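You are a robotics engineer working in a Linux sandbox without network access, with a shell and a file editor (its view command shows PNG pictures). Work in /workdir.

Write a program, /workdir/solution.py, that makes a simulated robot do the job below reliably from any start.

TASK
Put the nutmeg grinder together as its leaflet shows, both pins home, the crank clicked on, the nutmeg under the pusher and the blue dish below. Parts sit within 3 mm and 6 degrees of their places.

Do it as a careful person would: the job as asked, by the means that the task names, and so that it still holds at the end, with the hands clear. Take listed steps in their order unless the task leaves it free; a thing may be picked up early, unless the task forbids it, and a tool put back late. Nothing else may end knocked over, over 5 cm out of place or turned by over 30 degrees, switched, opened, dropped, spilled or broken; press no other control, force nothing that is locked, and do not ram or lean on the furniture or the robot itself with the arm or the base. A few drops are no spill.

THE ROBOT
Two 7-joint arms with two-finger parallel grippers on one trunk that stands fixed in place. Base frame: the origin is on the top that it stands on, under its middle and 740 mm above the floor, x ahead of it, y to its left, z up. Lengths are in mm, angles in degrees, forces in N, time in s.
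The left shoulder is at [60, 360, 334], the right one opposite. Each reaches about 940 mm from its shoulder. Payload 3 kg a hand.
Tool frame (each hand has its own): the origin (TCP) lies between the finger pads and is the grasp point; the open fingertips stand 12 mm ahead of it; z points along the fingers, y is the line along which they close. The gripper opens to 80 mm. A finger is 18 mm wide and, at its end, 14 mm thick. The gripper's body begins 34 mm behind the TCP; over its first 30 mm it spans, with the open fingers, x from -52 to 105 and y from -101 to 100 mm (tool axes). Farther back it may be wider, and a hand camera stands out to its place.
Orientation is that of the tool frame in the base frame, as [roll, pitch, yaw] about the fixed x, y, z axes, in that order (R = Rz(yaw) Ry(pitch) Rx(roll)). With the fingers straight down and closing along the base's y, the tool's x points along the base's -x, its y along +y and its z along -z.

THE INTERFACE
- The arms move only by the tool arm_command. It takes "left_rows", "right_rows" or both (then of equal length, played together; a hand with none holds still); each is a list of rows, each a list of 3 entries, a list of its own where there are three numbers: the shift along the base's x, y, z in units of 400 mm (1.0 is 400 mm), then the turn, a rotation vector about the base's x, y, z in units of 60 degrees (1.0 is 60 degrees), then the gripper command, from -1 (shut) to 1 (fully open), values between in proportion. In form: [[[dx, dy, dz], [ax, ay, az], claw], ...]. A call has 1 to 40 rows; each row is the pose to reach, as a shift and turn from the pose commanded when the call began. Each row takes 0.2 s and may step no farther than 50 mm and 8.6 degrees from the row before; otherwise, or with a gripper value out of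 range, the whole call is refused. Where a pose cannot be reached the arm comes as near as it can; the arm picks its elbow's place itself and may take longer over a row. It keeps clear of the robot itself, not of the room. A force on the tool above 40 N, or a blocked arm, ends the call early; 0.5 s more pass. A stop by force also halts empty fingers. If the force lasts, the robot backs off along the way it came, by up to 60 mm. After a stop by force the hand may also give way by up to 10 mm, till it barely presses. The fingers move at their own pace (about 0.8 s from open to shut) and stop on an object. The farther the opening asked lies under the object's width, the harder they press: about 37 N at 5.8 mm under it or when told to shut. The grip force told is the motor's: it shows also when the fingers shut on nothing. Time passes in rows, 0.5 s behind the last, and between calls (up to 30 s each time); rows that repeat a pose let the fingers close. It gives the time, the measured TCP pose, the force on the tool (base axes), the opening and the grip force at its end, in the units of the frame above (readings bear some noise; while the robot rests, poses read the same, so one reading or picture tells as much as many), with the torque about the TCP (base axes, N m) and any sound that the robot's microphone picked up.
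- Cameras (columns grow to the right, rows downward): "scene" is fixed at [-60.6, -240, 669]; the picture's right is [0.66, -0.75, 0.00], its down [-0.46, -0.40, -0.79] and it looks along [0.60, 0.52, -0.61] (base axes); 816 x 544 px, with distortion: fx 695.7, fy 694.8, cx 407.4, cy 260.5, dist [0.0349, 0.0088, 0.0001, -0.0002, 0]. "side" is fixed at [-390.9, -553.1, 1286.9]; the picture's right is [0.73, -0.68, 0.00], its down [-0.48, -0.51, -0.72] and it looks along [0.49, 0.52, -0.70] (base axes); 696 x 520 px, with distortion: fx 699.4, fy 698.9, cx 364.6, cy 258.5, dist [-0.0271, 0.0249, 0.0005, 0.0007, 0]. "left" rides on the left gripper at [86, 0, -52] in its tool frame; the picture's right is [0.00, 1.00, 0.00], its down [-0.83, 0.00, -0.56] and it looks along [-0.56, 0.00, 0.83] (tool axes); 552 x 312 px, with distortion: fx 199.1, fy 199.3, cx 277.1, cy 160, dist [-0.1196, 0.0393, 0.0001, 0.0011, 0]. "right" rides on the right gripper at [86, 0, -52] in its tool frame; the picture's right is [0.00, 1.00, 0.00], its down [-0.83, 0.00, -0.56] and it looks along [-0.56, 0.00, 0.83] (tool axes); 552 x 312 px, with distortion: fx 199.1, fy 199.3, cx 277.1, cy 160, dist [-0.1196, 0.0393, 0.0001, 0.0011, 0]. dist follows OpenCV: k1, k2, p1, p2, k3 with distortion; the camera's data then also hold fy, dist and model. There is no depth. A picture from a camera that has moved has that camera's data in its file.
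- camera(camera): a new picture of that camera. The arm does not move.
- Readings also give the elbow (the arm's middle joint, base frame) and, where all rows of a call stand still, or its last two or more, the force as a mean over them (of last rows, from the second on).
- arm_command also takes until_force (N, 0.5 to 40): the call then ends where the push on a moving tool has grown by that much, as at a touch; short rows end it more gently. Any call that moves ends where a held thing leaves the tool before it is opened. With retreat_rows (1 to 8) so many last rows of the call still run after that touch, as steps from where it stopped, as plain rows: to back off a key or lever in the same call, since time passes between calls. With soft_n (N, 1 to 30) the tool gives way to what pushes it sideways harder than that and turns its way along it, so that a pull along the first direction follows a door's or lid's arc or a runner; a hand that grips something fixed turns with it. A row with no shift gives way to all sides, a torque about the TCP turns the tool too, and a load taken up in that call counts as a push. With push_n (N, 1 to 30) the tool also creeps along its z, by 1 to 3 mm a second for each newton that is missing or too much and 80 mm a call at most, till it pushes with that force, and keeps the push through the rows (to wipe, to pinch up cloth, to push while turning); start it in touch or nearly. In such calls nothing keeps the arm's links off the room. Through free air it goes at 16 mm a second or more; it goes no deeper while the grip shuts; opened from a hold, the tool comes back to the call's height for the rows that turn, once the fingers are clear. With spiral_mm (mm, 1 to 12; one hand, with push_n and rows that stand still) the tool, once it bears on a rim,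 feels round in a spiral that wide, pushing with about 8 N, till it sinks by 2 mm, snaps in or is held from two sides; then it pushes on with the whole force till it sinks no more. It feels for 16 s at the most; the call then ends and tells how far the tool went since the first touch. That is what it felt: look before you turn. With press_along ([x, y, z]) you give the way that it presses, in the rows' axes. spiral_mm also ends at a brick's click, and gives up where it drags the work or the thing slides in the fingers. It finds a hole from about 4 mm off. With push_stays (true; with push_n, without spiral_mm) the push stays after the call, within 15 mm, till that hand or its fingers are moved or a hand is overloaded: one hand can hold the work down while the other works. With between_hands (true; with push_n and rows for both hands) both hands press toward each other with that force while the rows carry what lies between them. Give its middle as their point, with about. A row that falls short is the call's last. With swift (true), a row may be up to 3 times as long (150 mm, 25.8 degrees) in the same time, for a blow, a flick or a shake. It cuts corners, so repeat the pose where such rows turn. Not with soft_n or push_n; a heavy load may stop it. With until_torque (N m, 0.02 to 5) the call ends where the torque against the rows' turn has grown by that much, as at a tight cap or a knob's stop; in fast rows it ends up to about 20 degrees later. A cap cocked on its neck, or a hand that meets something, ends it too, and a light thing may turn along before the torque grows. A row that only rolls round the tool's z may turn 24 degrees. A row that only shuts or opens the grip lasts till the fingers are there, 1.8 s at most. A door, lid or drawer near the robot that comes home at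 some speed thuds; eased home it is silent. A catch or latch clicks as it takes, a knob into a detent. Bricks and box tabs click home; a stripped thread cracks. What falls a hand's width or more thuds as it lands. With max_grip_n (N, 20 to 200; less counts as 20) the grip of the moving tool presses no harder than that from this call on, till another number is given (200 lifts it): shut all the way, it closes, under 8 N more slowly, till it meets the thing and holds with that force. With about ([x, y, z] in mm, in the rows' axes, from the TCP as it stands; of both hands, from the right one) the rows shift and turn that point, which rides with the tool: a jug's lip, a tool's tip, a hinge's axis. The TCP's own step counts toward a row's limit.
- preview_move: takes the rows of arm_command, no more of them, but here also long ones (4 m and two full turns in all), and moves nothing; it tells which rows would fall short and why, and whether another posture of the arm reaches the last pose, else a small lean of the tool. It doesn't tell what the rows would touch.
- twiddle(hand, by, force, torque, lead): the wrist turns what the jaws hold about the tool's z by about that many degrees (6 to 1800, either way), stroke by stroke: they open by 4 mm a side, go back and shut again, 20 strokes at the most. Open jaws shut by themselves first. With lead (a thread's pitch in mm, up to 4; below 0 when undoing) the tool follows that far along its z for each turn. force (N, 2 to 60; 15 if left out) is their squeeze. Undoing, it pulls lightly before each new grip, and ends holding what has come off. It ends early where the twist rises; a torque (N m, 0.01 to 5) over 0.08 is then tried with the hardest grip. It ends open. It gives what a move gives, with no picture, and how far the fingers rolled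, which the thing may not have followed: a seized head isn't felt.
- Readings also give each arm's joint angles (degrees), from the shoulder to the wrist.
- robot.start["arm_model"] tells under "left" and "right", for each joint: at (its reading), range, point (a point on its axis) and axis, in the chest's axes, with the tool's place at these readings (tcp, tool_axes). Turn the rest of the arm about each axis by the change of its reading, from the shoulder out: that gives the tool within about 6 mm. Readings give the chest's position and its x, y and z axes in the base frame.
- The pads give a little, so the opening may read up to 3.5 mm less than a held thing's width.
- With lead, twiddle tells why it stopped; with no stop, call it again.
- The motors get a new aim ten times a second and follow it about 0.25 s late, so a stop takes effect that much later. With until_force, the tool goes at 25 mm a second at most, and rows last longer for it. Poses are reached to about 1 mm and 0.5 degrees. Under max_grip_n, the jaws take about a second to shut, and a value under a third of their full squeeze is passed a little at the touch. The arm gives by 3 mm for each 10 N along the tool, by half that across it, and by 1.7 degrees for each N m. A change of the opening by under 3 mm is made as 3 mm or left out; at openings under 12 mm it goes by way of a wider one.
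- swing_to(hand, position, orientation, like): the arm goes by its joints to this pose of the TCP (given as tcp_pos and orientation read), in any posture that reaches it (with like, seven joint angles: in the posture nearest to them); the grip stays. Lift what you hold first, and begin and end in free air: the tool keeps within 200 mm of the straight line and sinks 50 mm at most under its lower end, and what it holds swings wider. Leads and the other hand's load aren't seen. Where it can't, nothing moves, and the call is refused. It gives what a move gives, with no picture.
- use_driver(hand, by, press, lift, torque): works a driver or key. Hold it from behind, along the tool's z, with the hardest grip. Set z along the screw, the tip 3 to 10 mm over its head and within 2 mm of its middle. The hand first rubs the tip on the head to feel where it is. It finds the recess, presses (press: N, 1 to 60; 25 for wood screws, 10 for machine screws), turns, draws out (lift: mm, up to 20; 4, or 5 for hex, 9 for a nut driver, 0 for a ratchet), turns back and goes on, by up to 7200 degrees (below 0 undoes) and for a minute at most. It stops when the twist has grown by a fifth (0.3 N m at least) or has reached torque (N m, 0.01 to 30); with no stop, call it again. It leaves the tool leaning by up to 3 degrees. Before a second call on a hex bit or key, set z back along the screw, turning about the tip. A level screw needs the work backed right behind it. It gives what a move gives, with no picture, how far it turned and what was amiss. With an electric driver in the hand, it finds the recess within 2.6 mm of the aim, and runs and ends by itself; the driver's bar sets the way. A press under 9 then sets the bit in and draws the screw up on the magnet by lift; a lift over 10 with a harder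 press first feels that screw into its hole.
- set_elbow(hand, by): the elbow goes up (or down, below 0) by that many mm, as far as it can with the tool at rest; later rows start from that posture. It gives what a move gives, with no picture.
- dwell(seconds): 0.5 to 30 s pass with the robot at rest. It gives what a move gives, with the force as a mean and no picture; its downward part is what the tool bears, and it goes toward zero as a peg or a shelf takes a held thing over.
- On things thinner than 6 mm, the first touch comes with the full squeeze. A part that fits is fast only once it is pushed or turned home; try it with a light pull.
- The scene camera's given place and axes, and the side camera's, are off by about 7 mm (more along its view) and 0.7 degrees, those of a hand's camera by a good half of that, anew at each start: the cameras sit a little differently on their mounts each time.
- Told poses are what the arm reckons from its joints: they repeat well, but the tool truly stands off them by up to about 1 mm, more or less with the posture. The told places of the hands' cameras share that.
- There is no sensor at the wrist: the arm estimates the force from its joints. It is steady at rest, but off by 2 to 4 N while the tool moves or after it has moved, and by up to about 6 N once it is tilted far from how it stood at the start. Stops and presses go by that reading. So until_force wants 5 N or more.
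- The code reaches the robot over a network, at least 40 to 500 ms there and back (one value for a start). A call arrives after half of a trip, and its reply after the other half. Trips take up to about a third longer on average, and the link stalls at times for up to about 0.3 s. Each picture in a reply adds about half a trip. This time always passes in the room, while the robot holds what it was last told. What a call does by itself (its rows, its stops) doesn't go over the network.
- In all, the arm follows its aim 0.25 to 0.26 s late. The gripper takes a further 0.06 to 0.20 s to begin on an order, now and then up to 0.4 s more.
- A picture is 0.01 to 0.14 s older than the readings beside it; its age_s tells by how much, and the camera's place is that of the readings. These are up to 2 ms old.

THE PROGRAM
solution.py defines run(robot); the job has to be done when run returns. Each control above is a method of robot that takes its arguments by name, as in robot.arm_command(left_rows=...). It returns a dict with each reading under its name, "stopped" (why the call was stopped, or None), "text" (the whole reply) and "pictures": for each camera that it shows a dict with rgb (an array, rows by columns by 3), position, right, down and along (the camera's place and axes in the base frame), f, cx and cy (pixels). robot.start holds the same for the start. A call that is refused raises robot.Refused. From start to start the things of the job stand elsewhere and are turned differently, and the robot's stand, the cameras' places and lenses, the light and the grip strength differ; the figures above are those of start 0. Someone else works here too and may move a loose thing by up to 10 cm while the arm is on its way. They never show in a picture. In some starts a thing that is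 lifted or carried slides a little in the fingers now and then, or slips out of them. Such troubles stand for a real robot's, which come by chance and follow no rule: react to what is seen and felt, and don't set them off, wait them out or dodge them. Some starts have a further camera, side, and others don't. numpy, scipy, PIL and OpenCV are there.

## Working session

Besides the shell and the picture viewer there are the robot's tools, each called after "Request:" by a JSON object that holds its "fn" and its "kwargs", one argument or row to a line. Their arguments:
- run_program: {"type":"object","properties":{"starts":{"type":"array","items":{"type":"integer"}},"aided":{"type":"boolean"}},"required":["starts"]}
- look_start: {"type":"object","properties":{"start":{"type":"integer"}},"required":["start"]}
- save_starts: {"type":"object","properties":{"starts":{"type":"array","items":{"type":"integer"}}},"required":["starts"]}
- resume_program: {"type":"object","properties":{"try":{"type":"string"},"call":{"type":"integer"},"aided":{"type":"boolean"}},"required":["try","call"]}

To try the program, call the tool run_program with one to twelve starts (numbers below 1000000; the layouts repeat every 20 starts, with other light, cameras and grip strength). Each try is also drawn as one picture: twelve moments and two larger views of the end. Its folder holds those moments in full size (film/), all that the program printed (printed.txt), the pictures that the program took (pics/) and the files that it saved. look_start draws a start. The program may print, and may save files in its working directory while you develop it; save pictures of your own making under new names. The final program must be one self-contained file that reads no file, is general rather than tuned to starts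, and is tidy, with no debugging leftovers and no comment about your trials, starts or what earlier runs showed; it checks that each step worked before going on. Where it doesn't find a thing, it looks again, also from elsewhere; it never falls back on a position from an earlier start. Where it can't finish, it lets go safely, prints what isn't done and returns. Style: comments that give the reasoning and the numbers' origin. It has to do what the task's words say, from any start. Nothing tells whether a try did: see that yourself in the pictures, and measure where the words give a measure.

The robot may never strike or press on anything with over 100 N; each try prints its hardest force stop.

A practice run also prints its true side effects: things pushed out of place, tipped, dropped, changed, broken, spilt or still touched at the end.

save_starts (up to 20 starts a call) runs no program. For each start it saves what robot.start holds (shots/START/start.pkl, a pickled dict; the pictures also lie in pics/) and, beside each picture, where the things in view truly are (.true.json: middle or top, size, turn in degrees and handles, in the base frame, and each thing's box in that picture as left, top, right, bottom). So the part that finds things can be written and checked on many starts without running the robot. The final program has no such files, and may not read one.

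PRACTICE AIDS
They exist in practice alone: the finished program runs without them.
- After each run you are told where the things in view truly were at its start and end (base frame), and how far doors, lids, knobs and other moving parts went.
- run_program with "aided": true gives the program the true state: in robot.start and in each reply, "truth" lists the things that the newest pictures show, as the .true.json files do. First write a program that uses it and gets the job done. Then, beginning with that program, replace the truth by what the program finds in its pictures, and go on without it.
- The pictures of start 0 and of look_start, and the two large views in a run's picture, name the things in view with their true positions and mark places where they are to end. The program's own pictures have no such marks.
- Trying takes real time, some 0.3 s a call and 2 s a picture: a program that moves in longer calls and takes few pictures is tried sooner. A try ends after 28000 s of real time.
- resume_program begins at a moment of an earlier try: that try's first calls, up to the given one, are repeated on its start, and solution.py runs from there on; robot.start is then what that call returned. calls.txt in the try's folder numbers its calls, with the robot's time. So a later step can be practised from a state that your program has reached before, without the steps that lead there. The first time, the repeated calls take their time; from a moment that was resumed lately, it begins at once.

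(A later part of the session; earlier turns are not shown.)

Request:
{"fn": "run_program", "kwargs": {
  "starts": [30,31,32,33,34,35,36,37,39,40,23,26],
  "aided": true
}}

```text
start 30: the program ran to its end; ended at 2553 s after 1327 calls; force stops 0; side effects: none; picture: runs/056_start30/film.png
truly, at the start (base frame, mm): iron grinder base middle [445.0, 387.0, 20.0], turned -10.0 degrees; square column middle [312.0, 348.0, 40.0], turned -148.0 degrees; lock pin middle [412.0, 190.0, 19.0], turned 5.0 degrees; grinder housing middle [165.0, 239.0, 47.0], turned 161.0 degrees; lock pin middle [462.0, 195.0, 19.0], turned 5.0 degrees; grating drum middle [535.0, 216.0, 39.0], turned -155.0 degrees; feed chute middle [661.0, 178.0, 21.0], turned 41.0 degrees; round nutmeg middle [612.0, 416.0, 11.0], turned 113.0 degrees; wooden pusher middle [600.0, 321.0, 30.0], turned 149.0 degrees; blue catch dish middle [699.0, 388.0, 12.0], turned -42.0 degrees; red grinder crank middle [294.0, 205.0, 14.0], turned -73.0 degrees; grinder leaflet middle [438.0, 566.0, 133.0], turned 0.0 degrees; drum rest middle [475.0, 211.0, 11.0], turned 5.0 degrees
truly, at the end (base frame, mm): iron grinder base middle [446.0, 387.0, 20.0], turned -10.0 degrees; square column middle [412.0, 393.0, 56.0], turned 170.0 degrees; lock pin middle [411.0, 383.0, 83.0], turned -18.0 degrees; grinder housing middle [410.0, 393.0, 119.0], turned -10.0 degrees; lock pin middle [411.0, 383.0, 29.0], turned 162.0 degrees; grating drum middle [525.0, 333.0, 36.0], turned 28.0 degrees; feed chute middle [661.0, 178.0, 21.0], turned 41.0 degrees; round nutmeg middle [612.0, 416.0, 11.0], turned 113.0 degrees; wooden pusher middle [600.0, 321.0, 30.0], turned 149.0 degrees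; blue catch dish middle [699.0, 388.0, 12.0], turned -42.0 degrees; red grinder crank middle [303.0, 215.0, 14.0], turned -90.0 degrees
pin1: the pin1 slipped out of the fingers
pin1: the pin1 does not go in
pin2: the pin2 slipped out of the fingers
drum: the drum slipped out of the fingers
crank: the crank slipped out of the fingers
crank: the crank did not click
crank: the crank did not click
crank: the crank did not click
crank: the right arm finds no clear way
crank: the crank did not click
crank: the right arm finds no clear way
crank: the crank did not click
Not finished: crank failed 8 times. Still to be put in: crank, chute, nutmeg, pusher, dish.

start 31: the program ran to its end; ended at 430 s after 232 calls; force stops 0; side effects: none; picture: runs/056_start31/film.png
truly, at the start (base frame, mm): iron grinder base middle [369.0, 245.0, 20.0], turned -25.0 degrees; square column middle [190.0, 165.0, 40.0], turned 31.0 degrees; lock pin middle [418.0, 67.0, 19.0], turned 0.0 degrees; grinder housing middle [216.0, 292.0, 47.0], turned 39.0 degrees; lock pin middle [468.0, 67.0, 19.0], turned 0.0 degrees; grating drum middle [543.0, 82.0, 39.0], turned -160.0 degrees; feed chute middle [583.0, 311.0, 21.0], turned 24.0 degrees; round nutmeg middle [668.0, 122.0, 11.0], turned -106.0 degrees; wooden pusher middle [583.0, 235.0, 30.0], turned 119.0 degrees; blue catch dish middle [656.0, 56.0, 12.0], turned -177.0 degrees; red grinder crank middle [260.0, 83.0, 14.0], turned -82.0 degrees; grinder leaflet middle [460.0, 464.0, 133.0], turned 2.0 degrees; drum rest middle [483.0, 82.0, 11.0], turned 0.0 degrees
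truly, at the end (base frame, mm): iron grinder base middle [369.0, 245.0, 20.0], turned -25.0 degrees; square column middle [338.0, 259.0, 56.0], turned 155.0 degrees; lock pin middle [202.0, 238.0, 9.0], turned -126.0 degrees; grinder housing middle [216.0, 292.0, 47.0], turned 39.0 degrees; lock pin middle [468.0, 67.0, 19.0], turned 0.0 degrees; grating drum middle [543.0, 82.0, 39.0], turned -157.0 degrees; feed chute middle [583.0, 311.0, 21.0], turned 24.0 degrees; round nutmeg middle [668.0, 122.0, 11.0], turned -106.0 degrees; wooden pusher middle [583.0, 235.0, 30.0], turned 119.0 degrees; blue catch dish middle [656.0, 56.0, 12.0], turned -177.0 degrees; red grinder crank middle [260.0, 83.0, 14.0], turned -82.0 degrees
pin1: the pin1 slipped out of the fingers
pin1: the hands have no room for it
pin1: the hands have no room for it
pin1: the hands have no room for it
pin1: the hands have no room for it
pin1: the hands have no room for it
pin1: the hands have no room for it
pin1: the hands have no room for it
Not finished: pin1 failed 8 times. Still to be put in: pin1, housing, pin2, drum, crank, chute, nutmeg, pusher, dish.

start 32: the program ran to its end; ended at 2066 s after 1350 calls; force stops 0; side effects: grater nutmeg on the floor; picture: runs/056_start32/film.png
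truly, at the start (base frame, mm): iron grinder base middle [445.0, 381.0, 20.0], turned -1.0 degrees; square column middle [573.0, 344.0, 40.0], turned 108.0 degrees; lock pin middle [418.0, 217.0, 19.0], turned 0.0 degrees; grinder housing middle [217.0, 466.0, 47.0], turned 111.0 degrees; lock pin middle [468.0, 217.0, 19.0], turned 0.0 degrees; grating drum middle [543.0, 232.0, 39.0], turned -160.0 degrees; feed chute middle [591.0, 408.0, 21.0], turned 160.0 degrees; round nutmeg middle [579.0, 146.0, 11.0], turned 105.0 degrees; wooden pusher middle [680.0, 349.0, 30.0], turned 17.0 degrees; blue catch dish middle [673.0, 196.0, 12.0], turned 54.0 degrees; red grinder crank middle [267.0, 264.0, 14.0], turned -125.0 degrees; grinder leaflet middle [410.0, 627.0, 133.0], turned -1.0 degrees; drum rest middle [483.0, 232.0, 11.0], turned 0.0 degrees
truly, at the end (base frame, mm): iron grinder base middle [445.0, 381.0, 20.0], turned -2.0 degrees; square column middle [411.0, 382.0, 56.0], turned -2.0 degrees; lock pin middle [411.0, 373.0, 29.0], turned -1.0 degrees; grinder housing middle [410.0, 381.0, 119.0], turned -2.0 degrees; lock pin middle [412.0, 372.0, 83.0], turned -1.0 degrees; grating drum middle [410.0, 381.0, 124.0], turned 89.0 degrees; feed chute middle [412.0, 380.0, 175.0], turned 88.0 degrees; round nutmeg middle [580.0, -1368.0, -729.0], turned -114.0 degrees; wooden pusher middle [412.0, 381.0, 177.0], turned -2.0 degrees; blue catch dish middle [479.0, 380.0, 23.0], turned 82.0 degrees; red grinder crank middle [358.0, 382.0, 97.0], turned -3.0 degrees
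nutmeg: the nutmeg slipped out of the fingers
pusher: the pusher slipped out of the fingers
pusher: the pusher is not seen on the grinder
pusher: the pusher is not seen on the grinder
pusher: not where it was: pusher
pusher: not found: pusher
pusher: not where it was: pusher
pusher: not found: pusher
pusher: the fingers did not get the pusher
pusher: not found: pusher
pusher: not found: pusher
Not finished: pusher failed 8 times. Still to be put in: pusher.

start 33: the program ran to its end; ended at 518 s after 225 calls; force stops 0; side effects: none; picture: runs/056_start33/film.png
truly, at the start (base frame, mm): iron grinder base middle [368.0, 352.0, 20.0], turned -175.0 degrees; square column middle [213.0, 293.0, 40.0], turned -115.0 degrees; lock pin middle [455.0, 176.0, 19.0], turned 0.0 degrees; grinder housing middle [220.0, 414.0, 47.0], turned -70.0 degrees; lock pin middle [505.0, 176.0, 19.0], turned 0.0 degrees; grating drum middle [579.0, 191.0, 39.0], turned -159.0 degrees; feed chute middle [515.0, 426.0, 21.0], turned -99.0 degrees; round nutmeg middle [295.0, 242.0, 11.0], turned -39.0 degrees; wooden pusher middle [575.0, 328.0, 30.0], turned 77.0 degrees; blue catch dish middle [629.0, 414.0, 12.0], turned 113.0 degrees; red grinder crank middle [226.0, 173.0, 14.0], turned -96.0 degrees; grinder leaflet middle [441.0, 576.0, 133.0], turned 2.0 degrees; drum rest middle [519.0, 191.0, 11.0], turned 0.0 degrees
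truly, at the end (base frame, mm): iron grinder base middle [389.0, 353.0, 20.0], turned 2.0 degrees; square column middle [292.0, 243.0, 15.0], turned -23.0 degrees; lock pin middle [455.0, 176.0, 19.0], turned 0.0 degrees; grinder housing middle [220.0, 414.0, 47.0], turned -70.0 degrees; lock pin middle [505.0, 176.0, 19.0], turned 0.0 degrees; grating drum middle [579.0, 191.0, 39.0], turned -159.0 degrees; feed chute middle [515.0, 426.0, 21.0], turned -99.0 degrees; round nutmeg middle [306.0, 210.0, 11.0], turned 36.0 degrees; wooden pusher middle [575.0, 328.0, 30.0], turned 77.0 degrees; blue catch dish middle [629.0, 414.0, 12.0], turned 113.0 degrees; red grinder crank middle [181.0, 121.0, 14.0], turned 0.0 degrees
column: the column slipped out of the fingers
column: the hands have no room for it
column: the hands have no room for it
column: the hands have no room for it
column: the hands have no room for it
column: the hands have no room for it
column: the hands have no room for it
column: the hands have no room for it
Not finished: column failed 8 times. Still to be put in: column, pin1, housing, pin2, drum, crank, chute, nutmeg, pusher, dish.

start 34: the program ran to its end; ended at 487 s after 231 calls; force stops 0; side effects: none; picture: runs/056_start34/film.png
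truly, at the start (base frame, mm): iron grinder base middle [474.0, 355.0, 20.0], turned -151.0 degrees; square column middle [274.0, 372.0, 40.0], turned 135.0 degrees; lock pin middle [392.0, 155.0, 19.0], turned 5.0 degrees; grinder housing middle [253.0, 284.0, 47.0], turned 18.0 degrees; lock pin middle [442.0, 159.0, 19.0], turned 5.0 degrees; grating drum middle [515.0, 179.0, 39.0], turned -155.0 degrees; feed chute middle [662.0, 282.0, 21.0], turned 63.0 degrees; round nutmeg middle [306.0, 436.0, 11.0], turned -65.0 degrees; wooden pusher middle [644.0, 421.0, 30.0], turned 22.0 degrees; blue catch dish middle [665.0, 135.0, 12.0], turned -90.0 degrees; red grinder crank middle [214.0, 155.0, 14.0], turned -65.0 degrees; grinder leaflet middle [456.0, 581.0, 133.0], turned -1.0 degrees; drum rest middle [456.0, 175.0, 11.0], turned 5.0 degrees
truly, at the end (base frame, mm): iron grinder base middle [473.0, 355.0, 20.0], turned -1.0 degrees; square column middle [381.0, 326.0, 15.0], turned -2.0 degrees; lock pin middle [392.0, 155.0, 19.0], turned 5.0 degrees; grinder housing middle [253.0, 284.0, 47.0], turned 18.0 degrees; lock pin middle [442.0, 159.0, 19.0], turned 5.0 degrees; grating drum middle [515.0, 179.0, 39.0], turned -155.0 degrees; feed chute middle [662.0, 282.0, 21.0], turned 63.0 degrees; round nutmeg middle [306.0, 436.0, 11.0], turned -65.0 degrees; wooden pusher middle [644.0, 421.0, 30.0], turned 22.0 degrees; blue catch dish middle [665.0, 135.0, 12.0], turned -90.0 degrees; red grinder crank middle [214.0, 155.0, 14.0], turned -65.0 degrees
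column: the column slipped out of the fingers
column: the hands have no room for it
column: the hands have no room for it
column: the hands have no room for it
column: the hands have no room for it
column: the hands have no room for it
column: the hands have no room for it
column: the hands have no room for it
Not finished: column failed 8 times. Still to be put in: column, pin1, housing, pin2, drum, crank, chute, nutmeg, pusher, dish.

start 35: the program ran to its end; ended at 457 s after 254 calls; force stops 0; side effects: none; picture: runs/056_start35/film.png
truly, at the start (base frame, mm): iron grinder base middle [445.0, 350.0, 20.0], turned 2.0 degrees; square column middle [283.0, 420.0, 40.0], turned 34.0 degrees; lock pin middle [383.0, 159.0, 19.0], turned -2.0 degrees; grinder housing middle [216.0, 315.0, 47.0], turned -163.0 degrees; lock pin middle [433.0, 157.0, 19.0], turned -2.0 degrees; grating drum middle [509.0, 170.0, 39.0], turned -161.0 degrees; feed chute middle [300.0, 278.0, 21.0], turned -89.0 degrees; round nutmeg middle [423.0, 262.0, 11.0], turned 125.0 degrees; wooden pusher middle [572.0, 286.0, 30.0], turned 68.0 degrees; blue catch dish middle [609.0, 390.0, 12.0], turned 75.0 degrees; red grinder crank middle [229.0, 221.0, 14.0], turned -97.0 degrees; grinder leaflet middle [440.0, 583.0, 133.0], turned 0.0 degrees; drum rest middle [449.0, 171.0, 11.0], turned -2.0 degrees
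truly, at the end (base frame, mm): iron grinder base middle [498.0, 384.0, 20.0], turned 3.0 degrees; square column middle [340.0, 396.0, 15.0], turned -162.0 degrees; lock pin middle [383.0, 159.0, 19.0], turned -2.0 degrees; grinder housing middle [216.0, 315.0, 47.0], turned -163.0 degrees; lock pin middle [433.0, 157.0, 19.0], turned -2.0 degrees; grating drum middle [509.0, 170.0, 39.0], turned -161.0 degrees; feed chute middle [300.0, 278.0, 21.0], turned -89.0 degrees; round nutmeg middle [423.0, 262.0, 11.0], turned 125.0 degrees; wooden pusher middle [272.0, 226.0, 30.0], turned -46.0 degrees; blue catch dish middle [609.0, 390.0, 12.0], turned 75.0 degrees; red grinder crank middle [229.0, 221.0, 14.0], turned -97.0 degrees
making room: not where it was: base
column: the column slipped out of the fingers
column: the hands have no room for it
column: the hands have no room for it
column: the hands have no room for it
column: the hands have no room for it
column: the hands have no room for it
column: the hands have no room for it
column: the hands have no room for it
Not finished: column failed 8 times. Still to be put in: column, pin1, housing, pin2, drum, crank, chute, nutmeg, pusher, dish.

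start 36: the program ran to its end; ended at 502 s after 274 calls; force stops 1, the hardest at 40 N; side effects: none; picture: runs/056_start36/film.png
truly, at the start (base frame, mm): iron grinder base middle [393.0, 338.0, 20.0], turned 158.0 degrees; square column middle [198.0, 105.0, 40.0], turned 153.0 degrees; lock pin middle [362.0, 136.0, 19.0], turned 1.0 degrees; grinder housing middle [232.0, 323.0, 47.0], turned -10.0 degrees; lock pin middle [412.0, 136.0, 19.0], turned 1.0 degrees; grating drum middle [487.0, 152.0, 39.0], turned -159.0 degrees; feed chute middle [626.0, 443.0, 21.0], turned -45.0 degrees; round nutmeg middle [208.0, 186.0, 11.0], turned -93.0 degrees; wooden pusher middle [653.0, 284.0, 30.0], turned -4.0 degrees; blue catch dish middle [551.0, 316.0, 12.0], turned -14.0 degrees; red grinder crank middle [259.0, 175.0, 14.0], turned -90.0 degrees; grinder leaflet middle [400.0, 584.0, 133.0], turned 0.0 degrees; drum rest middle [427.0, 151.0, 11.0], turned 1.0 degrees
truly, at the end (base frame, mm): iron grinder base middle [392.0, 337.0, 20.0], turned -1.0 degrees; square column middle [359.0, 337.0, 56.0], turned 179.0 degrees; lock pin middle [362.0, 136.0, 19.0], turned 1.0 degrees; grinder housing middle [504.0, 415.0, 47.0], turned -45.0 degrees; lock pin middle [366.0, 272.0, 16.0], turned 36.0 degrees; grating drum middle [487.0, 152.0, 39.0], turned -157.0 degrees; feed chute middle [626.0, 443.0, 21.0], turned -45.0 degrees; round nutmeg middle [208.0, 186.0, 11.0], turned -93.0 degrees; wooden pusher middle [653.0, 284.0, 30.0], turned -4.0 degrees; blue catch dish middle [551.0, 316.0, 12.0], turned -14.0 degrees; red grinder crank middle [259.0, 175.0, 14.0], turned -90.0 degrees
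pin1: the pin1 slipped out of the fingers
pin1: the hands have no room for it
pin1: the hands have no room for it
pin1: the hands have no room for it
pin1: the hands have no room for it
pin1: the hands have no room for it
pin1: the hands have no room for it
pin1: the hands have no room for it
Not finished: pin1 failed 8 times. Still to be put in: pin1, housing, pin2, drum, crank, chute, nutmeg, pusher, dish.

start 37: the program ran to its end; ended at 610 s after 273 calls; force stops 0; side effects: none; picture: runs/056_start37/film.png
truly, at the start (base frame, mm): iron grinder base middle [435.0, 277.0, 20.0], turned -177.0 degrees; square column middle [181.0, 174.0, 40.0], turned -84.0 degrees; lock pin middle [432.0, 116.0, 19.0], turned 0.0 degrees; grinder housing middle [261.0, 324.0, 47.0], turned 165.0 degrees; lock pin middle [482.0, 116.0, 19.0], turned 0.0 degrees; grating drum middle [557.0, 131.0, 39.0], turned -160.0 degrees; feed chute middle [583.0, 226.0, 21.0], turned 178.0 degrees; round nutmeg middle [586.0, 299.0, 11.0], turned 39.0 degrees; wooden pusher middle [634.0, 359.0, 30.0], turned 47.0 degrees; blue catch dish middle [710.0, 179.0, 12.0], turned 138.0 degrees; red grinder crank middle [250.0, 177.0, 14.0], turned -80.0 degrees; grinder leaflet middle [379.0, 529.0, 133.0], turned 1.0 degrees; drum rest middle [497.0, 131.0, 11.0], turned 0.0 degrees
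truly, at the end (base frame, mm): iron grinder base middle [435.0, 277.0, 20.0], turned 0.0 degrees; square column middle [400.0, 277.0, 56.0], turned -180.0 degrees; lock pin middle [390.0, 150.0, 19.0], turned 112.0 degrees; grinder housing middle [261.0, 324.0, 47.0], turned 165.0 degrees; lock pin middle [482.0, 116.0, 19.0], turned 0.0 degrees; grating drum middle [557.0, 131.0, 39.0], turned -157.0 degrees; feed chute middle [583.0, 226.0, 21.0], turned 178.0 degrees; round nutmeg middle [586.0, 299.0, 11.0], turned 39.0 degrees; wooden pusher middle [634.0, 359.0, 30.0], turned 47.0 degrees; blue catch dish middle [710.0, 179.0, 12.0], turned 138.0 degrees; red grinder crank middle [250.0, 177.0, 14.0], turned -80.0 degrees
pin1: the pin1 slipped out of the fingers
pin1: the hands have no room for it
pin1: the hands have no room for it
pin1: the hands have no room for it
pin1: the hands have no room for it
pin1: the hands have no room for it
pin1: the hands have no room for it
pin1: the hands have no room for it
Not finished: pin1 failed 8 times. Still to be put in: pin1, housing, pin2, drum, crank, chute, nutmeg, pusher, dish.

start 39: the program ran to its end; ended at 911 s after 566 calls; force stops 0; side effects: none; picture: runs/056_start39/film.png
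truly, at the start (base frame, mm): iron grinder base middle [466.0, 372.0, 20.0], turned 171.0 degrees; square column middle [197.0, 212.0, 40.0], turned -105.0 degrees; lock pin middle [367.0, 199.0, 19.0], turned 2.0 degrees; grinder housing middle [193.0, 450.0, 47.0], turned -167.0 degrees; lock pin middle [417.0, 200.0, 19.0], turned 2.0 degrees; grating drum middle [491.0, 217.0, 39.0], turned -158.0 degrees; feed chute middle [626.0, 477.0, 21.0], turned 170.0 degrees; round nutmeg middle [675.0, 282.0, 11.0], turned -93.0 degrees; wooden pusher middle [601.0, 298.0, 30.0], turned 59.0 degrees; blue catch dish middle [624.0, 389.0, 12.0], turned 85.0 degrees; red grinder crank middle [261.0, 226.0, 14.0], turned -92.0 degrees; grinder leaflet middle [455.0, 611.0, 133.0], turned 0.0 degrees; drum rest middle [431.0, 215.0, 11.0], turned 2.0 degrees
truly, at the end (base frame, mm): iron grinder base middle [446.0, 393.0, 20.0], turned 0.0 degrees; square column middle [413.0, 393.0, 56.0], turned -180.0 degrees; lock pin middle [412.0, 384.0, 83.0], turned -1.0 degrees; grinder housing middle [410.0, 393.0, 119.0], turned 0.0 degrees; lock pin middle [413.0, 383.0, 29.0], turned 0.0 degrees; grating drum middle [555.0, 453.0, 23.0], turned 20.0 degrees; feed chute middle [626.0, 477.0, 21.0], turned 170.0 degrees; round nutmeg middle [675.0, 282.0, 11.0], turned -93.0 degrees; wooden pusher middle [601.0, 298.0, 30.0], turned 59.0 degrees; blue catch dish middle [624.0, 389.0, 12.0], turned 85.0 degrees; red grinder crank middle [261.0, 226.0, 14.0], turned -92.0 degrees
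column: the column slipped out of the fingers
drum: the drum slipped out of the fingers
drum: the drum does not go in
drum: the drum is not where it was set down
drum: the hands have no room for it
drum: the hands have no room for it
drum: the hands have no room for it
drum: the hands have no room for it
drum: the hands have no room for it
Not finished: drum failed 8 times. Still to be put in: drum, crank, chute, nutmeg, pusher, dish.

start 40: the program ran to its end; ended at 805 s after 487 calls; force stops 0; side effects: none; picture: runs/056_start40/film.png
truly, at the start (base frame, mm): iron grinder base middle [438.0, 352.0, 20.0], turned 0.0 degrees; square column middle [305.0, 348.0, 40.0], turned 3.0 degrees; lock pin middle [385.0, 147.0, 19.0], turned 11.0 degrees; grinder housing middle [184.0, 179.0, 47.0], turned -108.0 degrees; lock pin middle [434.0, 157.0, 19.0], turned 11.0 degrees; grating drum middle [505.0, 185.0, 39.0], turned -149.0 degrees; feed chute middle [656.0, 302.0, 21.0], turned 90.0 degrees; round nutmeg middle [228.0, 291.0, 11.0], turned 177.0 degrees; wooden pusher middle [355.0, 443.0, 30.0], turned 177.0 degrees; blue catch dish middle [568.0, 309.0, 12.0], turned -136.0 degrees; red grinder crank middle [265.0, 178.0, 14.0], turned -90.0 degrees; grinder leaflet middle [452.0, 581.0, 133.0], turned 0.0 degrees; drum rest middle [446.0, 174.0, 11.0], turned 11.0 degrees
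truly, at the end (base frame, mm): iron grinder base middle [437.0, 345.0, 20.0], turned 0.0 degrees; square column middle [403.0, 345.0, 56.0], turned 180.0 degrees; lock pin middle [403.0, 336.0, 29.0], turned 0.0 degrees; grinder housing middle [205.0, 252.0, 27.0], turned -68.0 degrees; lock pin middle [434.0, 157.0, 19.0], turned 11.0 degrees; grating drum middle [505.0, 185.0, 39.0], turned -86.0 degrees; feed chute middle [656.0, 302.0, 21.0], turned 90.0 degrees; round nutmeg middle [305.0, 443.0, 11.0], turned -125.0 degrees; wooden pusher middle [355.0, 443.0, 30.0], turned 177.0 degrees; blue catch dish middle [568.0, 309.0, 12.0], turned -136.0 degrees; red grinder crank middle [288.0, 187.0, 14.0], turned -129.0 degrees
looking: the base has moved between the pictures
column: the column slipped out of the fingers
housing: the housing slipped out of the fingers
housing: the hands have no room for it
housing: the hands have no room for it
housing: the hands have no room for it
housing: the hands have no room for it
housing: the hands have no room for it
housing: the hands have no room for it
housing: the hands have no room for it
Not finished: housing failed 8 times. Still to be put in: housing, pin2, drum, crank, chute, nutmeg, pusher, dish.

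start 23: the program ran to its end; ended at 456 s after 257 calls; force stops 0; side effects: none; picture: runs/056_start23/film.png
truly, at the start (base frame, mm): iron grinder base middle [380.0, 453.0, 20.0], turned 88.0 degrees; square column middle [250.0, 443.0, 40.0], turned 125.0 degrees; lock pin middle [398.0, 257.0, 19.0], turned 3.0 degrees; grinder housing middle [174.0, 522.0, 47.0], turned -99.0 degrees; lock pin middle [447.0, 259.0, 19.0], turned 3.0 degrees; grating drum middle [522.0, 277.0, 39.0], turned -157.0 degrees; feed chute middle [666.0, 389.0, 21.0], turned 123.0 degrees; round nutmeg middle [635.0, 249.0, 11.0], turned 8.0 degrees; wooden pusher middle [617.0, 483.0, 30.0], turned -121.0 degrees; blue catch dish middle [513.0, 400.0, 12.0], turned -55.0 degrees; red grinder crank middle [265.0, 322.0, 14.0], turned -111.0 degrees; grinder leaflet middle [473.0, 670.0, 133.0], turned 4.0 degrees; drum rest middle [462.0, 274.0, 11.0], turned 3.0 degrees
truly, at the end (base frame, mm): iron grinder base middle [398.0, 493.0, 20.0], turned 3.0 degrees; square column middle [300.0, 409.0, 15.0], turned 10.0 degrees; lock pin middle [398.0, 257.0, 19.0], turned 3.0 degrees; grinder housing middle [174.0, 522.0, 47.0], turned -99.0 degrees; lock pin middle [447.0, 259.0, 19.0], turned 3.0 degrees; grating drum middle [522.0, 277.0, 39.0], turned -157.0 degrees; feed chute middle [666.0, 389.0, 21.0], turned 123.0 degrees; round nutmeg middle [635.0, 249.0, 11.0], turned 8.0 degrees; wooden pusher middle [617.0, 483.0, 30.0], turned -121.0 degrees; blue catch dish middle [513.0, 400.0, 12.0], turned -55.0 degrees; red grinder crank middle [265.0, 322.0, 14.0], turned -111.0 degrees
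column: the column slipped out of the fingers
column: the hands have no room for it
column: the hands have no room for it
column: the hands have no room for it
column: the hands have no room for it
column: the hands have no room for it
column: the hands have no room for it
column: the hands have no room for it
Not finished: column failed 8 times. Still to be put in: column, pin1, housing, pin2, drum, crank, chute, nutmeg, pusher, dish.

start 26: the program ran to its end; ended at 611 s after 311 calls; force stops 0; side effects: none; picture: runs/056_start26/film.png
truly, at the start (base frame, mm): iron grinder base middle [380.0, 332.0, 20.0], turned 173.0 degrees; square column middle [199.0, 280.0, 40.0], turned -41.0 degrees; lock pin middle [432.0, 162.0, 19.0], turned -3.0 degrees; grinder housing middle [234.0, 376.0, 47.0], turned 165.0 degrees; lock pin middle [482.0, 159.0, 19.0], turned -3.0 degrees; grating drum middle [558.0, 170.0, 39.0], turned -162.0 degrees; feed chute middle [401.0, 428.0, 21.0], turned 2.0 degrees; round nutmeg middle [215.0, 134.0, 11.0], turned -159.0 degrees; wooden pusher middle [546.0, 439.0, 30.0], turned 162.0 degrees; blue catch dish middle [577.0, 363.0, 12.0], turned -173.0 degrees; red grinder crank middle [323.0, 151.0, 14.0], turned -101.0 degrees; grinder leaflet middle [468.0, 574.0, 133.0], turned -2.0 degrees; drum rest middle [498.0, 173.0, 11.0], turned -3.0 degrees
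truly, at the end (base frame, mm): iron grinder base middle [420.0, 332.0, 20.0], turned -2.0 degrees; square column middle [386.0, 333.0, 56.0], turned -2.0 degrees; lock pin middle [401.0, 238.0, 19.0], turned -3.0 degrees; grinder housing middle [234.0, 376.0, 47.0], turned 165.0 degrees; lock pin middle [482.0, 159.0, 19.0], turned -3.0 degrees; grating drum middle [557.0, 170.0, 39.0], turned -99.0 degrees; feed chute middle [551.0, 278.0, 21.0], turned -45.0 degrees; round nutmeg middle [215.0, 134.0, 11.0], turned -159.0 degrees; wooden pusher middle [546.0, 439.0, 30.0], turned 162.0 degrees; blue catch dish middle [577.0, 363.0, 12.0], turned -173.0 degrees; red grinder crank middle [323.0, 151.0, 14.0], turned -101.0 degrees
column: the column has slid in the fingers
pin1: the pin1 slipped out of the fingers
pin1: the hands have no room for it
pin1: the hands have no room for it
pin1: the hands have no room for it
pin1: the hands have no room for it
pin1: the hands have no room for it
pin1: the hands have no room for it
pin1: the hands have no room for it
Not finished: pin1 failed 8 times. Still to be put in: pin1, housing, pin2, drum, crank, chute, nutmeg, pusher, dish.
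```

```bash
cd /workdir; for s in 30 31 32 33 34 35 36 37 39 40 23 26; do echo "== $s"; grep -h "^DROP\|^locate\|^  close\|^refound\|TRUE\|no way\|stop:" runs/056_start$s/dbg.txt | grep -v "TRUE pin.*tilt 90 \[10" | cut -c1-170 | awk '!s[$0]++' | head -${N:-9}; done
```

```text
== 30
DROP pin1 7 12 [398. 304. 118.]
locate pin1 [(np.float64(0.53), [388.0, 336.0, 10.0]), (np.float64(0.51), [411.0, 200.0, 21.0]), (np.float64(0.43), [410.0, 200.0, 10.0]), (np.float64(0.43), [380.0, 157.
  close [388. 336.  10.] 3 [(np.float64(0.47), [388.0, 340.0, 9.0]), (np.float64(0.33), [319.0, 330.0, 8.0]), (np.float64(0.27), [361.0, 367.0, 9.0])]
  TRUE pin1 [377.0, 336.0, 14.0] yaw 6.0 tilt 98 [0.0, 28.0]
refound pin1 [364.1, 335.4, 8.7] [-88.4, 0.7, -79.7]
DROP pin2 10 10 [401. 336. 103.]
locate pin2 [(np.float64(0.56), [333.0, 261.0, 9.0]), (np.float64(0.42), [366.0, 323.0, 8.0]), (np.float64(0.34), [377.0, 272.0, 8.0]), (np.float64(0.33), [316.0, 306.0, 
  close [333. 261.   9.] 3 [(np.float64(0.49), [334.0, 261.0, 7.0]), (np.float64(0.37), [376.0, 374.0, 26.0]), (np.float64(0.23), [379.0, 275.0, 8.0])]
  TRUE pin2 [337.0, 270.0, 9.0] yaw -117.0 tilt 90 [0.0, 18.0]
== 31
DROP pin1 7 12 [363. 156.  65.]
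locate pin1 [(np.float64(0.57), [467.0, 78.0, 22.0]), (np.float64(0.54), [192.0, 243.0, 8.0]), (np.float64(0.34), [502.0, 47.0, 8.0]), (np.float64(0.32), [233.0, 256.0, 9
  close [467.  78.  22.] 3 [(np.float64(0.38), [465.0, 77.0, 24.0]), (np.float64(0.27), [503.0, 44.0, 8.0]), (np.float64(0.24), [469.0, 78.0, 7.0])]
  TRUE pin1 [202.0, 238.0, 9.0] yaw -126.0 tilt 90 [0.0, 18.0]
refound pin1 [465.0, 52.8, 22.8] [-87.5, -0.6, 0.2]
== 32
DROP nutmeg 2 24 [577. 168.  59.]
locate nutmeg [(np.float64(0.45), [421.0, 240.0, 10.0]), (np.float64(0.34), [370.0, 250.0, 10.0]), (np.float64(0.31), [426.0, 242.0, 28.0]), (np.float64(0.31), [385.0, 26
  close [577. 168.  11.] 3 [(np.float64(0.37), [472.0, 235.0, 12.0]), (np.float64(0.31), [677.0, 68.0, 10.0]), (np.float64(0.26), [491.0, 228.0, 25.0])]
  TRUE nutmeg [580.0, -1368.0, -729.0] yaw -114.0 tilt 128 [-746.0, -712.0]
  close [421. 240.  10.] 3 [(np.float64(0.34), [419.0, 240.0, 9.0]), (np.float64(0.34), [470.0, 239.0, 9.0]), (np.float64(0.3), [369.0, 248.0, 10.0])]
DROP pusher 12 24 [583. 361. 209.]
locate pusher [(np.float64(0.49), [582.0, 362.0, 47.0]), (np.float64(0.29), [291.0, 51.0, 13.0]), (np.float64(0.28), [243.0, 34.0, 13.0]), (np.float64(0.25), [265.0, 71.0
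  close [582. 362.  47.] 3 [(np.float64(0.53), [582.0, 362.0, 47.0]), (np.float64(0.23), [603.0, 368.0, 14.0]), (np.float64(0.22), [551.0, 367.0, 17.0])]
  TRUE pusher [582.0, 362.0, 30.0] yaw 8.0 tilt 0 [0.0, 60.0]
== 33
DROP column 8 21 [278. 305. 112.]
locate column [(np.float64(0.49), [292.0, 243.0, 13.0]), (np.float64(0.3), [186.0, 116.0, 13.0]), (np.float64(0.3), [514.0, 179.0, 13.0]), (np.float64(0.3), [182.0, 47.0,
  close [292. 243.  13.] 3 [(np.float64(0.5), [292.0, 243.0, 14.0]), (np.float64(0.23), [399.0, 302.0, 57.0]), (np.float64(0.21), [412.0, 341.0, 54.0])]
  TRUE column [292.0, 243.0, 15.0] yaw -23.0 tilt 90 [0.0, 30.0]
refound column [310.1, 278.9, 13.6] [-38.2, 89.3, -154.9]
locate crank [(np.float64(0.66), [177.0, 121.0, 13.0]), (np.float64(0.38), [178.0, 118.0, 14.0]), (np.float64(0.34), [179.0, 102.0, 14.0]), (np.float64(0.34), [156.0, 84.
  close [177. 121.  13.] 3 [(np.float64(0.55), [177.0, 120.0, 14.0]), (np.float64(0.26), [156.0, 135.0, 14.0]), (np.float64(0.26), [178.0, 117.0, 14.0])]
  TRUE crank [181.0, 121.0, 14.0] yaw 0.0 tilt 90 [0.0, 28.0]
refound crank [209.4, 123.2, 13.9] [89.9, 0.2, 179.5]
== 34
locate column [(np.float64(0.43), [274.0, 371.0, 40.0]), (np.float64(0.23), [598.0, 40.0, 40.0]), (np.float64(0.22), [604.0, 69.0, 40.0]), (np.float64(0.22), [421.0, 185.
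  close [274. 371.  40.] 3 [(np.float64(0.44), [274.0, 372.0, 40.0]), (np.float64(0.19), [259.0, 328.0, 40.0]), (np.float64(0.15), [296.0, 354.0, 40.0])]
  TRUE column [274.0, 372.0, 40.0] yaw 135.0 tilt 0 [0.0, 80.0]
refound column [273.8, 371.7, 0.0] [0.0, -0.0, 135.4]
DROP column 19 31 [348. 392.  79.]
locate column [(np.float64(0.61), [380.0, 325.0, 15.0]), (np.float64(0.29), [379.0, 310.0, 15.0]), (np.float64(0.28), [181.0, 45.0, 14.0]), (np.float64(0.26), [689.0, 589
  close [380. 325.  15.] 3 [(np.float64(0.59), [380.0, 326.0, 15.0]), (np.float64(0.26), [382.0, 350.0, 15.0]), (np.float64(0.22), [476.0, 342.0, 34.0])]
  TRUE column [381.0, 326.0, 15.0] yaw -2.0 tilt 90 [0.0, 30.0]
refound column [379.2, 285.9, 15.1] [-89.8, 0.1, -1.9]
== 35
locate base [(np.float64(0.68), [492.0, 383.0, 13.0]), (np.float64(0.37), [438.0, 382.0, 12.0]), (np.float64(0.33), [466.0, 354.0, 13.0]), (np.float64(0.27), [465.0, 399.
  close [492. 383.  13.] 3 [(np.float64(0.69), [492.0, 383.0, 12.0]), (np.float64(0.4), [437.0, 381.0, 12.0]), (np.float64(0.3), [465.0, 355.0, 12.0])]
  TRUE base [498.0, 384.0, 20.0] yaw 3.0 tilt 0 [0.0, 39.0]
refound base [498.4, 383.5, -0.2] [0.3, -0.2, 2.4]
DROP column 7 16 [381. 410. 106.]
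locate column [(np.float64(0.49), [340.0, 396.0, 14.0]), (np.float64(0.38), [466.0, 346.0, 31.0]), (np.float64(0.34), [182.0, 44.0, 15.0]), (np.float64(0.32), [595.0, 63.
  close [340. 396.  14.] 3 [(np.float64(0.47), [340.0, 396.0, 14.0]), (np.float64(0.27), [443.0, 370.0, 27.0]), (np.float64(0.2), [424.0, 359.0, 56.0])]
  TRUE column [340.0, 396.0, 15.0] yaw -162.0 tilt 90 [0.0, 30.0]
refound column [377.8, 408.6, 13.6] [-56.6, 88.5, 141.9]
== 36
   stop: arm_command stopped in row 1 (left hand): the force on the tool passed its limit at 40 N (the readings are from after the stop); the commanded pose is now the me
DROP pin1 12 13 [358. 279.  63.]
locate pin1 [(np.float64(0.5), [362.0, 146.0, 22.0]), (np.float64(0.36), [408.0, 272.0, 10.0]), (np.float64(0.34), [326.0, 113.0, 23.0]), (np.float64(0.34), [359.0, 144.0
  close [362. 146.  22.] 3 [(np.float64(0.49), [362.0, 146.0, 20.0]), (np.float64(0.43), [360.0, 146.0, 11.0]), (np.float64(0.36), [325.0, 109.0, 6.0])]
  TRUE pin1 [366.0, 272.0, 16.0] yaw 36.0 tilt 102 [0.0, 32.0]
refound pin1 [362.2, 122.4, 19.0] [-88.7, 0.2, -0.1]
== 37
DROP pin1 5 9 [424. 166.  72.]
locate pin1 [(np.float64(0.5), [483.0, 126.0, 21.0]), (np.float64(0.5), [387.0, 160.0, 19.0]), (np.float64(0.49), [387.0, 160.0, 21.0]), (np.float64(0.41), [386.0, 159.0,
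  close [483. 126.  21.] 3 [(np.float64(0.53), [387.0, 160.0, 19.0]), (np.float64(0.52), [387.0, 160.0, 19.0]), (np.float64(0.51), [483.0, 126.0, 19.0])]
refound pin1 [393.6, 137.1, 18.7] [-89.5, 0.3, 15.4]
== 39
DROP column 30 30 [412. 391. 116.]
locate column [(np.float64(0.37), [266.0, 114.0, 40.0]), (np.float64(0.36), [181.0, 88.0, 15.0]), (np.float64(0.31), [691.0, 635.0, 15.0]), (np.float64(0.3), [279.0, 225.
  close [412. 391.  40.] 3 [(np.float64(0.25), [436.0, 354.0, 34.0]), (np.float64(0.23), [417.0, 355.0, 29.0]), (np.float64(0.21), [515.0, 434.0, 55.0])]
  TRUE column [412.0, 393.0, 56.0] yaw 180.0 tilt 0 [16.0, 96.0]
  close [266. 114.  40.] 3 [(np.float64(0.31), [194.0, 76.0, 16.0]), (np.float64(0.28), [374.0, 189.0, 12.0]), (np.float64(0.27), [347.0, 140.0, 43.0])]
  close [181.  88.  15.] 3 [(np.float64(0.24), [172.0, 74.0, 11.0]), (np.float64(0.24), [238.0, 30.0, 41.0]), (np.float64(0.23), [277.0, 124.0, 39.0])]
DROP drum 13 14 [509. 379. 139.]
locate drum [(np.float64(0.48), [501.0, 400.0, 39.0]), (np.float64(0.48), [501.0, 400.0, 38.0]), (np.float64(0.45), [502.0, 401.0, 33.0]), (np.float64(0.23), [671.0, 463.
  close [501. 400.  39.] 3 [(np.float64(0.42), [499.0, 399.0, 41.0]), (np.float64(0.39), [500.0, 399.0, 41.0]), (np.float64(0.39), [502.0, 400.0, 36.0])]
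== 40
DROP column 26 46 [471. 378. 101.]
locate column [(np.float64(0.6), [476.0, 378.0, 56.0]), (np.float64(0.35), [680.0, 558.0, 39.0]), (np.float64(0.32), [183.0, 45.0, 15.0]), (np.float64(0.29), [682.0, 579.
  close [476. 378.  56.] 3 [(np.float64(0.61), [476.0, 378.0, 56.0]), (np.float64(0.24), [473.0, 348.0, 55.0]), (np.float64(0.21), [570.0, 473.0, 40.0])]
  TRUE column [476.0, 377.0, 56.0] yaw -102.0 tilt 0 [16.0, 96.0]
refound column [476.3, 377.8, 15.9] [0.0, -0.1, 77.8]
DROP housing 6 26 [222. 183. 131.]
locate crank [(np.float64(0.64), [290.0, 193.0, 14.0]), (np.float64(0.39), [321.0, 213.0, 14.0]), (np.float64(0.36), [309.0, 196.0, 14.0]), (np.float64(0.36), [286.0, 194
  close [290. 193.  14.] 3 [(np.float64(0.56), [290.0, 192.0, 15.0]), (np.float64(0.35), [288.0, 193.0, 14.0]), (np.float64(0.33), [321.0, 210.0, 15.0])]
  TRUE crank [288.0, 187.0, 14.0] yaw -129.0 tilt 90 [0.0, 28.0]
== 23
locate column [(np.float64(0.43), [249.0, 444.0, 40.0]), (np.float64(0.29), [172.0, 533.0, 40.0]), (np.float64(0.27), [170.0, 523.0, 40.0]), (np.float64(0.23), [494.0, 15
  close [249. 444.  40.] 3 [(np.float64(0.55), [250.0, 443.0, 40.0]), (np.float64(0.27), [172.0, 519.0, 40.0])]
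  TRUE column [250.0, 443.0, 40.0] yaw 125.0 tilt 0 [0.0, 80.0]
refound column [250.0, 443.2, 0.0] [0.0, -0.0, 125.1]
locate housing [(np.float64(0.37), [172.0, 523.0, 53.0]), (np.float64(0.22), [377.0, 264.0, 53.0]), (np.float64(0.2), [266.0, 78.0, 53.0]), (np.float64(0.18), [598.0, 72.
  close [172. 523.  53.] 3 [(np.float64(0.62), [173.0, 521.0, 53.0]), (np.float64(0.2), [132.0, 529.0, 53.0])]
  TRUE housing [174.0, 522.0, 47.0] yaw -99.0 tilt 0 [0.0, 93.0]
refound housing [173.0, 519.7, 0.0] [-0.0, -0.0, -99.4]
DROP column 17 27 [322. 467. 149.]
== 26
locate column [(np.float64(0.46), [199.0, 279.0, 40.0]), (np.float64(0.24), [494.0, 176.0, 40.0]), (np.float64(0.22), [381.0, 395.0, 40.0]), (np.float64(0.2), [597.0, 39.
  close [199. 279.  40.] 3 [(np.float64(0.49), [199.0, 279.0, 40.0]), (np.float64(0.1), [260.0, 174.0, 40.0])]
  TRUE column [199.0, 280.0, 40.0] yaw -41.0 tilt 0 [0.0, 80.0]
refound column [198.8, 279.1, -0.0] [0.0, -0.0, 139.4]
DROP pin1 8 10 [401. 249.  58.]
locate pin1 [(np.float64(0.53), [481.0, 169.0, 21.0]), (np.float64(0.49), [400.0, 247.0, 16.0]), (np.float64(0.42), [483.0, 167.0, 9.0]), (np.float64(0.33), [516.0, 136.0
  close [481. 169.  21.] 3 [(np.float64(0.48), [482.0, 169.0, 19.0]), (np.float64(0.45), [482.0, 169.0, 8.0]), (np.float64(0.32), [397.0, 251.0, 13.0])]
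refound pin1 [481.2, 145.0, 18.9] [-88.8, 0.5, -1.8]
```

```bash
cd /workdir && grep -B14 -A6 "stop: arm" runs/056_start36/dbg.txt | cut -c1-200; echo; grep -A12 "^locate housing" runs/056_start40/dbg.txt | grep -v look | cut -c1-220 | head -6; echo; sed -n '/^DROP drum/,$p' runs/056_start30/dbg.txt | grep -v "look\|push \|still\|click False\|grinder\|part \|stayed\|load\|would fall" | cut -c1-190 | sed 's/np.float64//g' | head -60
```

```text
  stands [ 1.2  0.3  0.  -0.   0.  -0. ] 0.59
take base left 6.4 0 [424.4, 325.3, 32.0] [180.0, -20.0, -112.3] -> [359.0, 338.1, 32.0] [180.0, -20.0, 89.9]
  [look 15 call 71 t 148]
  before [-0.5  0.1  0.  -0.  -0.   0. ] 0.66 444
  grip 43.9 [-1.5  1.   0.2] [  5.7  16.7  -1.5 151.7  48.5  26.1  25.5]
  [look 16 call 79 t 158]
  load base [-0.2  0.4 -0.2 -0.1 -0.1 -0.1] 0.56 410 43.9
     truth-mine [ 0.9  0.3 -0.2] truth in tool [-4.8 33.9 10.9]
  [look 17 call 81 t 159]
  stayed 0.97 360 
  load base [-0.3  0.4 -0.2 -0.  -0.1  0.1] 0.59 405 43.9
     truth-mine [ 0.6 -0.6 -1.1] truth in tool [-4.4 33.8 12.2]
   way left 8 44
  down [393.1, 336.8, 1.0] [-0.5, 0.1, -0.6] [  0.2   0.8 -16.1]
   stop: arm_command stopped in row 1 (left hand): the force on the tool passed its limit at 40 N (the readings are from after the stop); the commanded pose is now the measured one
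  [look 18 call 89 t 178]
  stands [-1.5 -1.3  0.   0.  -0.  -0.5] 0.61
take column left 8.0 0 [197.7, 104.9, 70.0] [-180.0, -20.0, 153.5] -> [357.5, 337.1, 86.0] [180.0, -20.0, 179.3]
  [look 19 call 93 t 183]
  before [ 0.1  0.4  0.  -0.   0.   0.1] 0.55 170
  grip 29.8 [-0.8 -2.  -0.9] [ 31.8   2.8  26.5 163.6  17.6  32.4  15.4]

locate housing [(np.float64(0.51), [202.0, 260.0, 28.0]), (np.float64(0.45), [202.0, 260.0, 29.0]), (np.float64(0.39), [203.0, 260.0, 29.0]), (np.float64(0.38), [201.0, 260.0, 28.0])]
  close [202. 260.  28.] 3 [(np.float64(0.51), [203.0, 260.0, 28.0]), (np.float64(0.41), [203.0, 260.0, 28.0]), (np.float64(0.4), [202.0, 259.0, 29.0])]
  TRUE housing [205.0, 252.0, 27.0] yaw -68.0 tilt 90 [0.0, 54.0]
refound housing [223.0, 210.0, 28.5] [-26.9, -89.7, -40.8]
locate nutmeg [(np.float64(0.75), [305.0, 443.0, 11.0]), (np.float64(0.4), [411.0, 147.0, 10.0]), (np.float64(0.39), [367.0, 176.0, 10.0]), (np.float64(0.3), [351.0, 182.0, 11.0])]
  close [305. 443.  11.] 3 [(np.float64(0.67), [305.0, 443.0, 11.0]), (np.float64(0.22), [394.0, 472.0, 10.0]), (np.float64(0.2), [413.0, 466.0, 11.0])]

DROP drum 7 10 [524. 330. 122.]
TROUBLE drum the drum slipped out of the fingers 581
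locate drum [((0.21), [698.0, 153.0, 24.0])]
  close [525. 317.  24.] 3 [((0.37), [541.0, 334.0, 23.0])]
  TRUE drum [524.0, 333.0, 36.0] yaw 28.0 tilt 75 [-4.0, 76.0]
     truth-mine base [ 0.4 -0.3 -0. ]
     truth-mine housing [0.3 0.7 0.3]
  seen drum 0.0 [-0.  0.  0.] 1131.8
     truth-mine base [ 0.  -0.3 -0. ]
     truth-mine housing [-0.   0.5  0.5]
     truth-mine drum [107.9 -59.  -88.5]
  seen drum 0.31 [6.3 0.4 1.5] 1137.0
     truth-mine base [-0.1 -0.3 -0. ]
     truth-mine column [-0.3 -0.7 -0.2]
     truth-mine housing [-0.1  0.   0.7]
     truth-mine drum [113.9 -61.2 -88.8]
  seen drum 0.18 [-0.   0.2  0.6] 1140.2
     truth-mine base [ 0.  -0.2 -0. ]
     truth-mine column [-0.2 -0.9 -0.2]
     truth-mine housing [0.  0.2 0.7]
     truth-mine drum [114.1 -60.6 -89. ]
  seen drum 0.15 [-0.   0.7  0.5] 1145.1
locate drum [((0.2), [697.0, 153.0, 25.0]), ((0.19), [272.0, 190.0, 23.0])]
  close [525. 317.  24.] 3 [((0.36), [542.0, 334.0, 23.0])]
  TRUE drum [524.0, 333.0, 36.0] yaw 28.0 tilt 75 [-4.0, 76.0]
     truth-mine base [ 0.4 -0.5 -0. ]
     truth-mine housing [0.5 0.1 0.7]
  seen drum 0.0 [0. 0. 0.] 1196.8
     truth-mine base [-0.1 -0.4 -0. ]
     truth-mine housing [-0.1  0.1  0.7]
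     truth-mine drum [107.2 -59.8 -88.4]
  seen drum 0.4 [6.8 0.3 1.8] 1202.0
     truth-mine base [-0.4 -0.1 -0. ]
     truth-mine housing [-0.6  0.3  0.6]
     truth-mine drum [107.  -60.2 -88.5]
  seen drum 0.39 [6.4 0.9 2.3] 1202.0
  pushed left 12.6 -0.0 from 8.4
     truth-mine base [-0.1 -0.1 -0. ]
     truth-mine housing [-0.1  0.4  0.6]
     truth-mine drum [ 91. -57. -88.]
  seen drum 0.54 [23.2  0.5  2. ] 1261.8
     truth-mine base [-0.2 -0.1 -0. ]
     truth-mine column [-0.5 -0.  -0.2]
     truth-mine housing [-0.3  0.5  0.6]
     truth-mine drum [102.3 -58.8 -88.9]
  seen drum 0.4 [11.6  0.5  1.4] 1272.0
  pushed left 12.0 0.9 from 13.6
     truth-mine base [-0.3 -0.2 -0. ]
     truth-mine housing [-0.3  0.3  0.6]
     truth-mine drum [114.3 -61.4 -88.5]
  seen drum 0.45 [-0.7  0.5  0.6] 1338.9
done drum [-0.7  0.5  0.6] 1338.9
take crank right 7.5 0 [275.6, 228.2, 17.3] [-180.0, -18.0, 16.4] -> [356.5, 444.9, 162.9] [-138.3, -13.9, -22.5]
  before [-0.  -0.1  0.  -0.  -0.   0.4] 0.55 198
  grip 26.7 [-1.6  0.2  1.6] [ 59.4  41.8  10.4 110.5 -54.5  25.8 -81. ]
     truth-mine [ 0.6 -0.9 -0.4] truth in tool [10.8 28.2  6.7]
     truth-mine [ 0.5 -0.1 -0.5] truth in tool [10.8 27.4  7. ]
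DROP crank 1 17 [295. 226.  43.]
TROUBLE crank the crank slipped out of the fingers 753
locate crank [((0.58), [303.0, 223.0, 15.0]), ((0.32), [300.0, 221.0, 14.0]), ((0.31), [264.0, 245.0, 14.0]), ((0.28), [264.0, 238.0, 14.0])]
```

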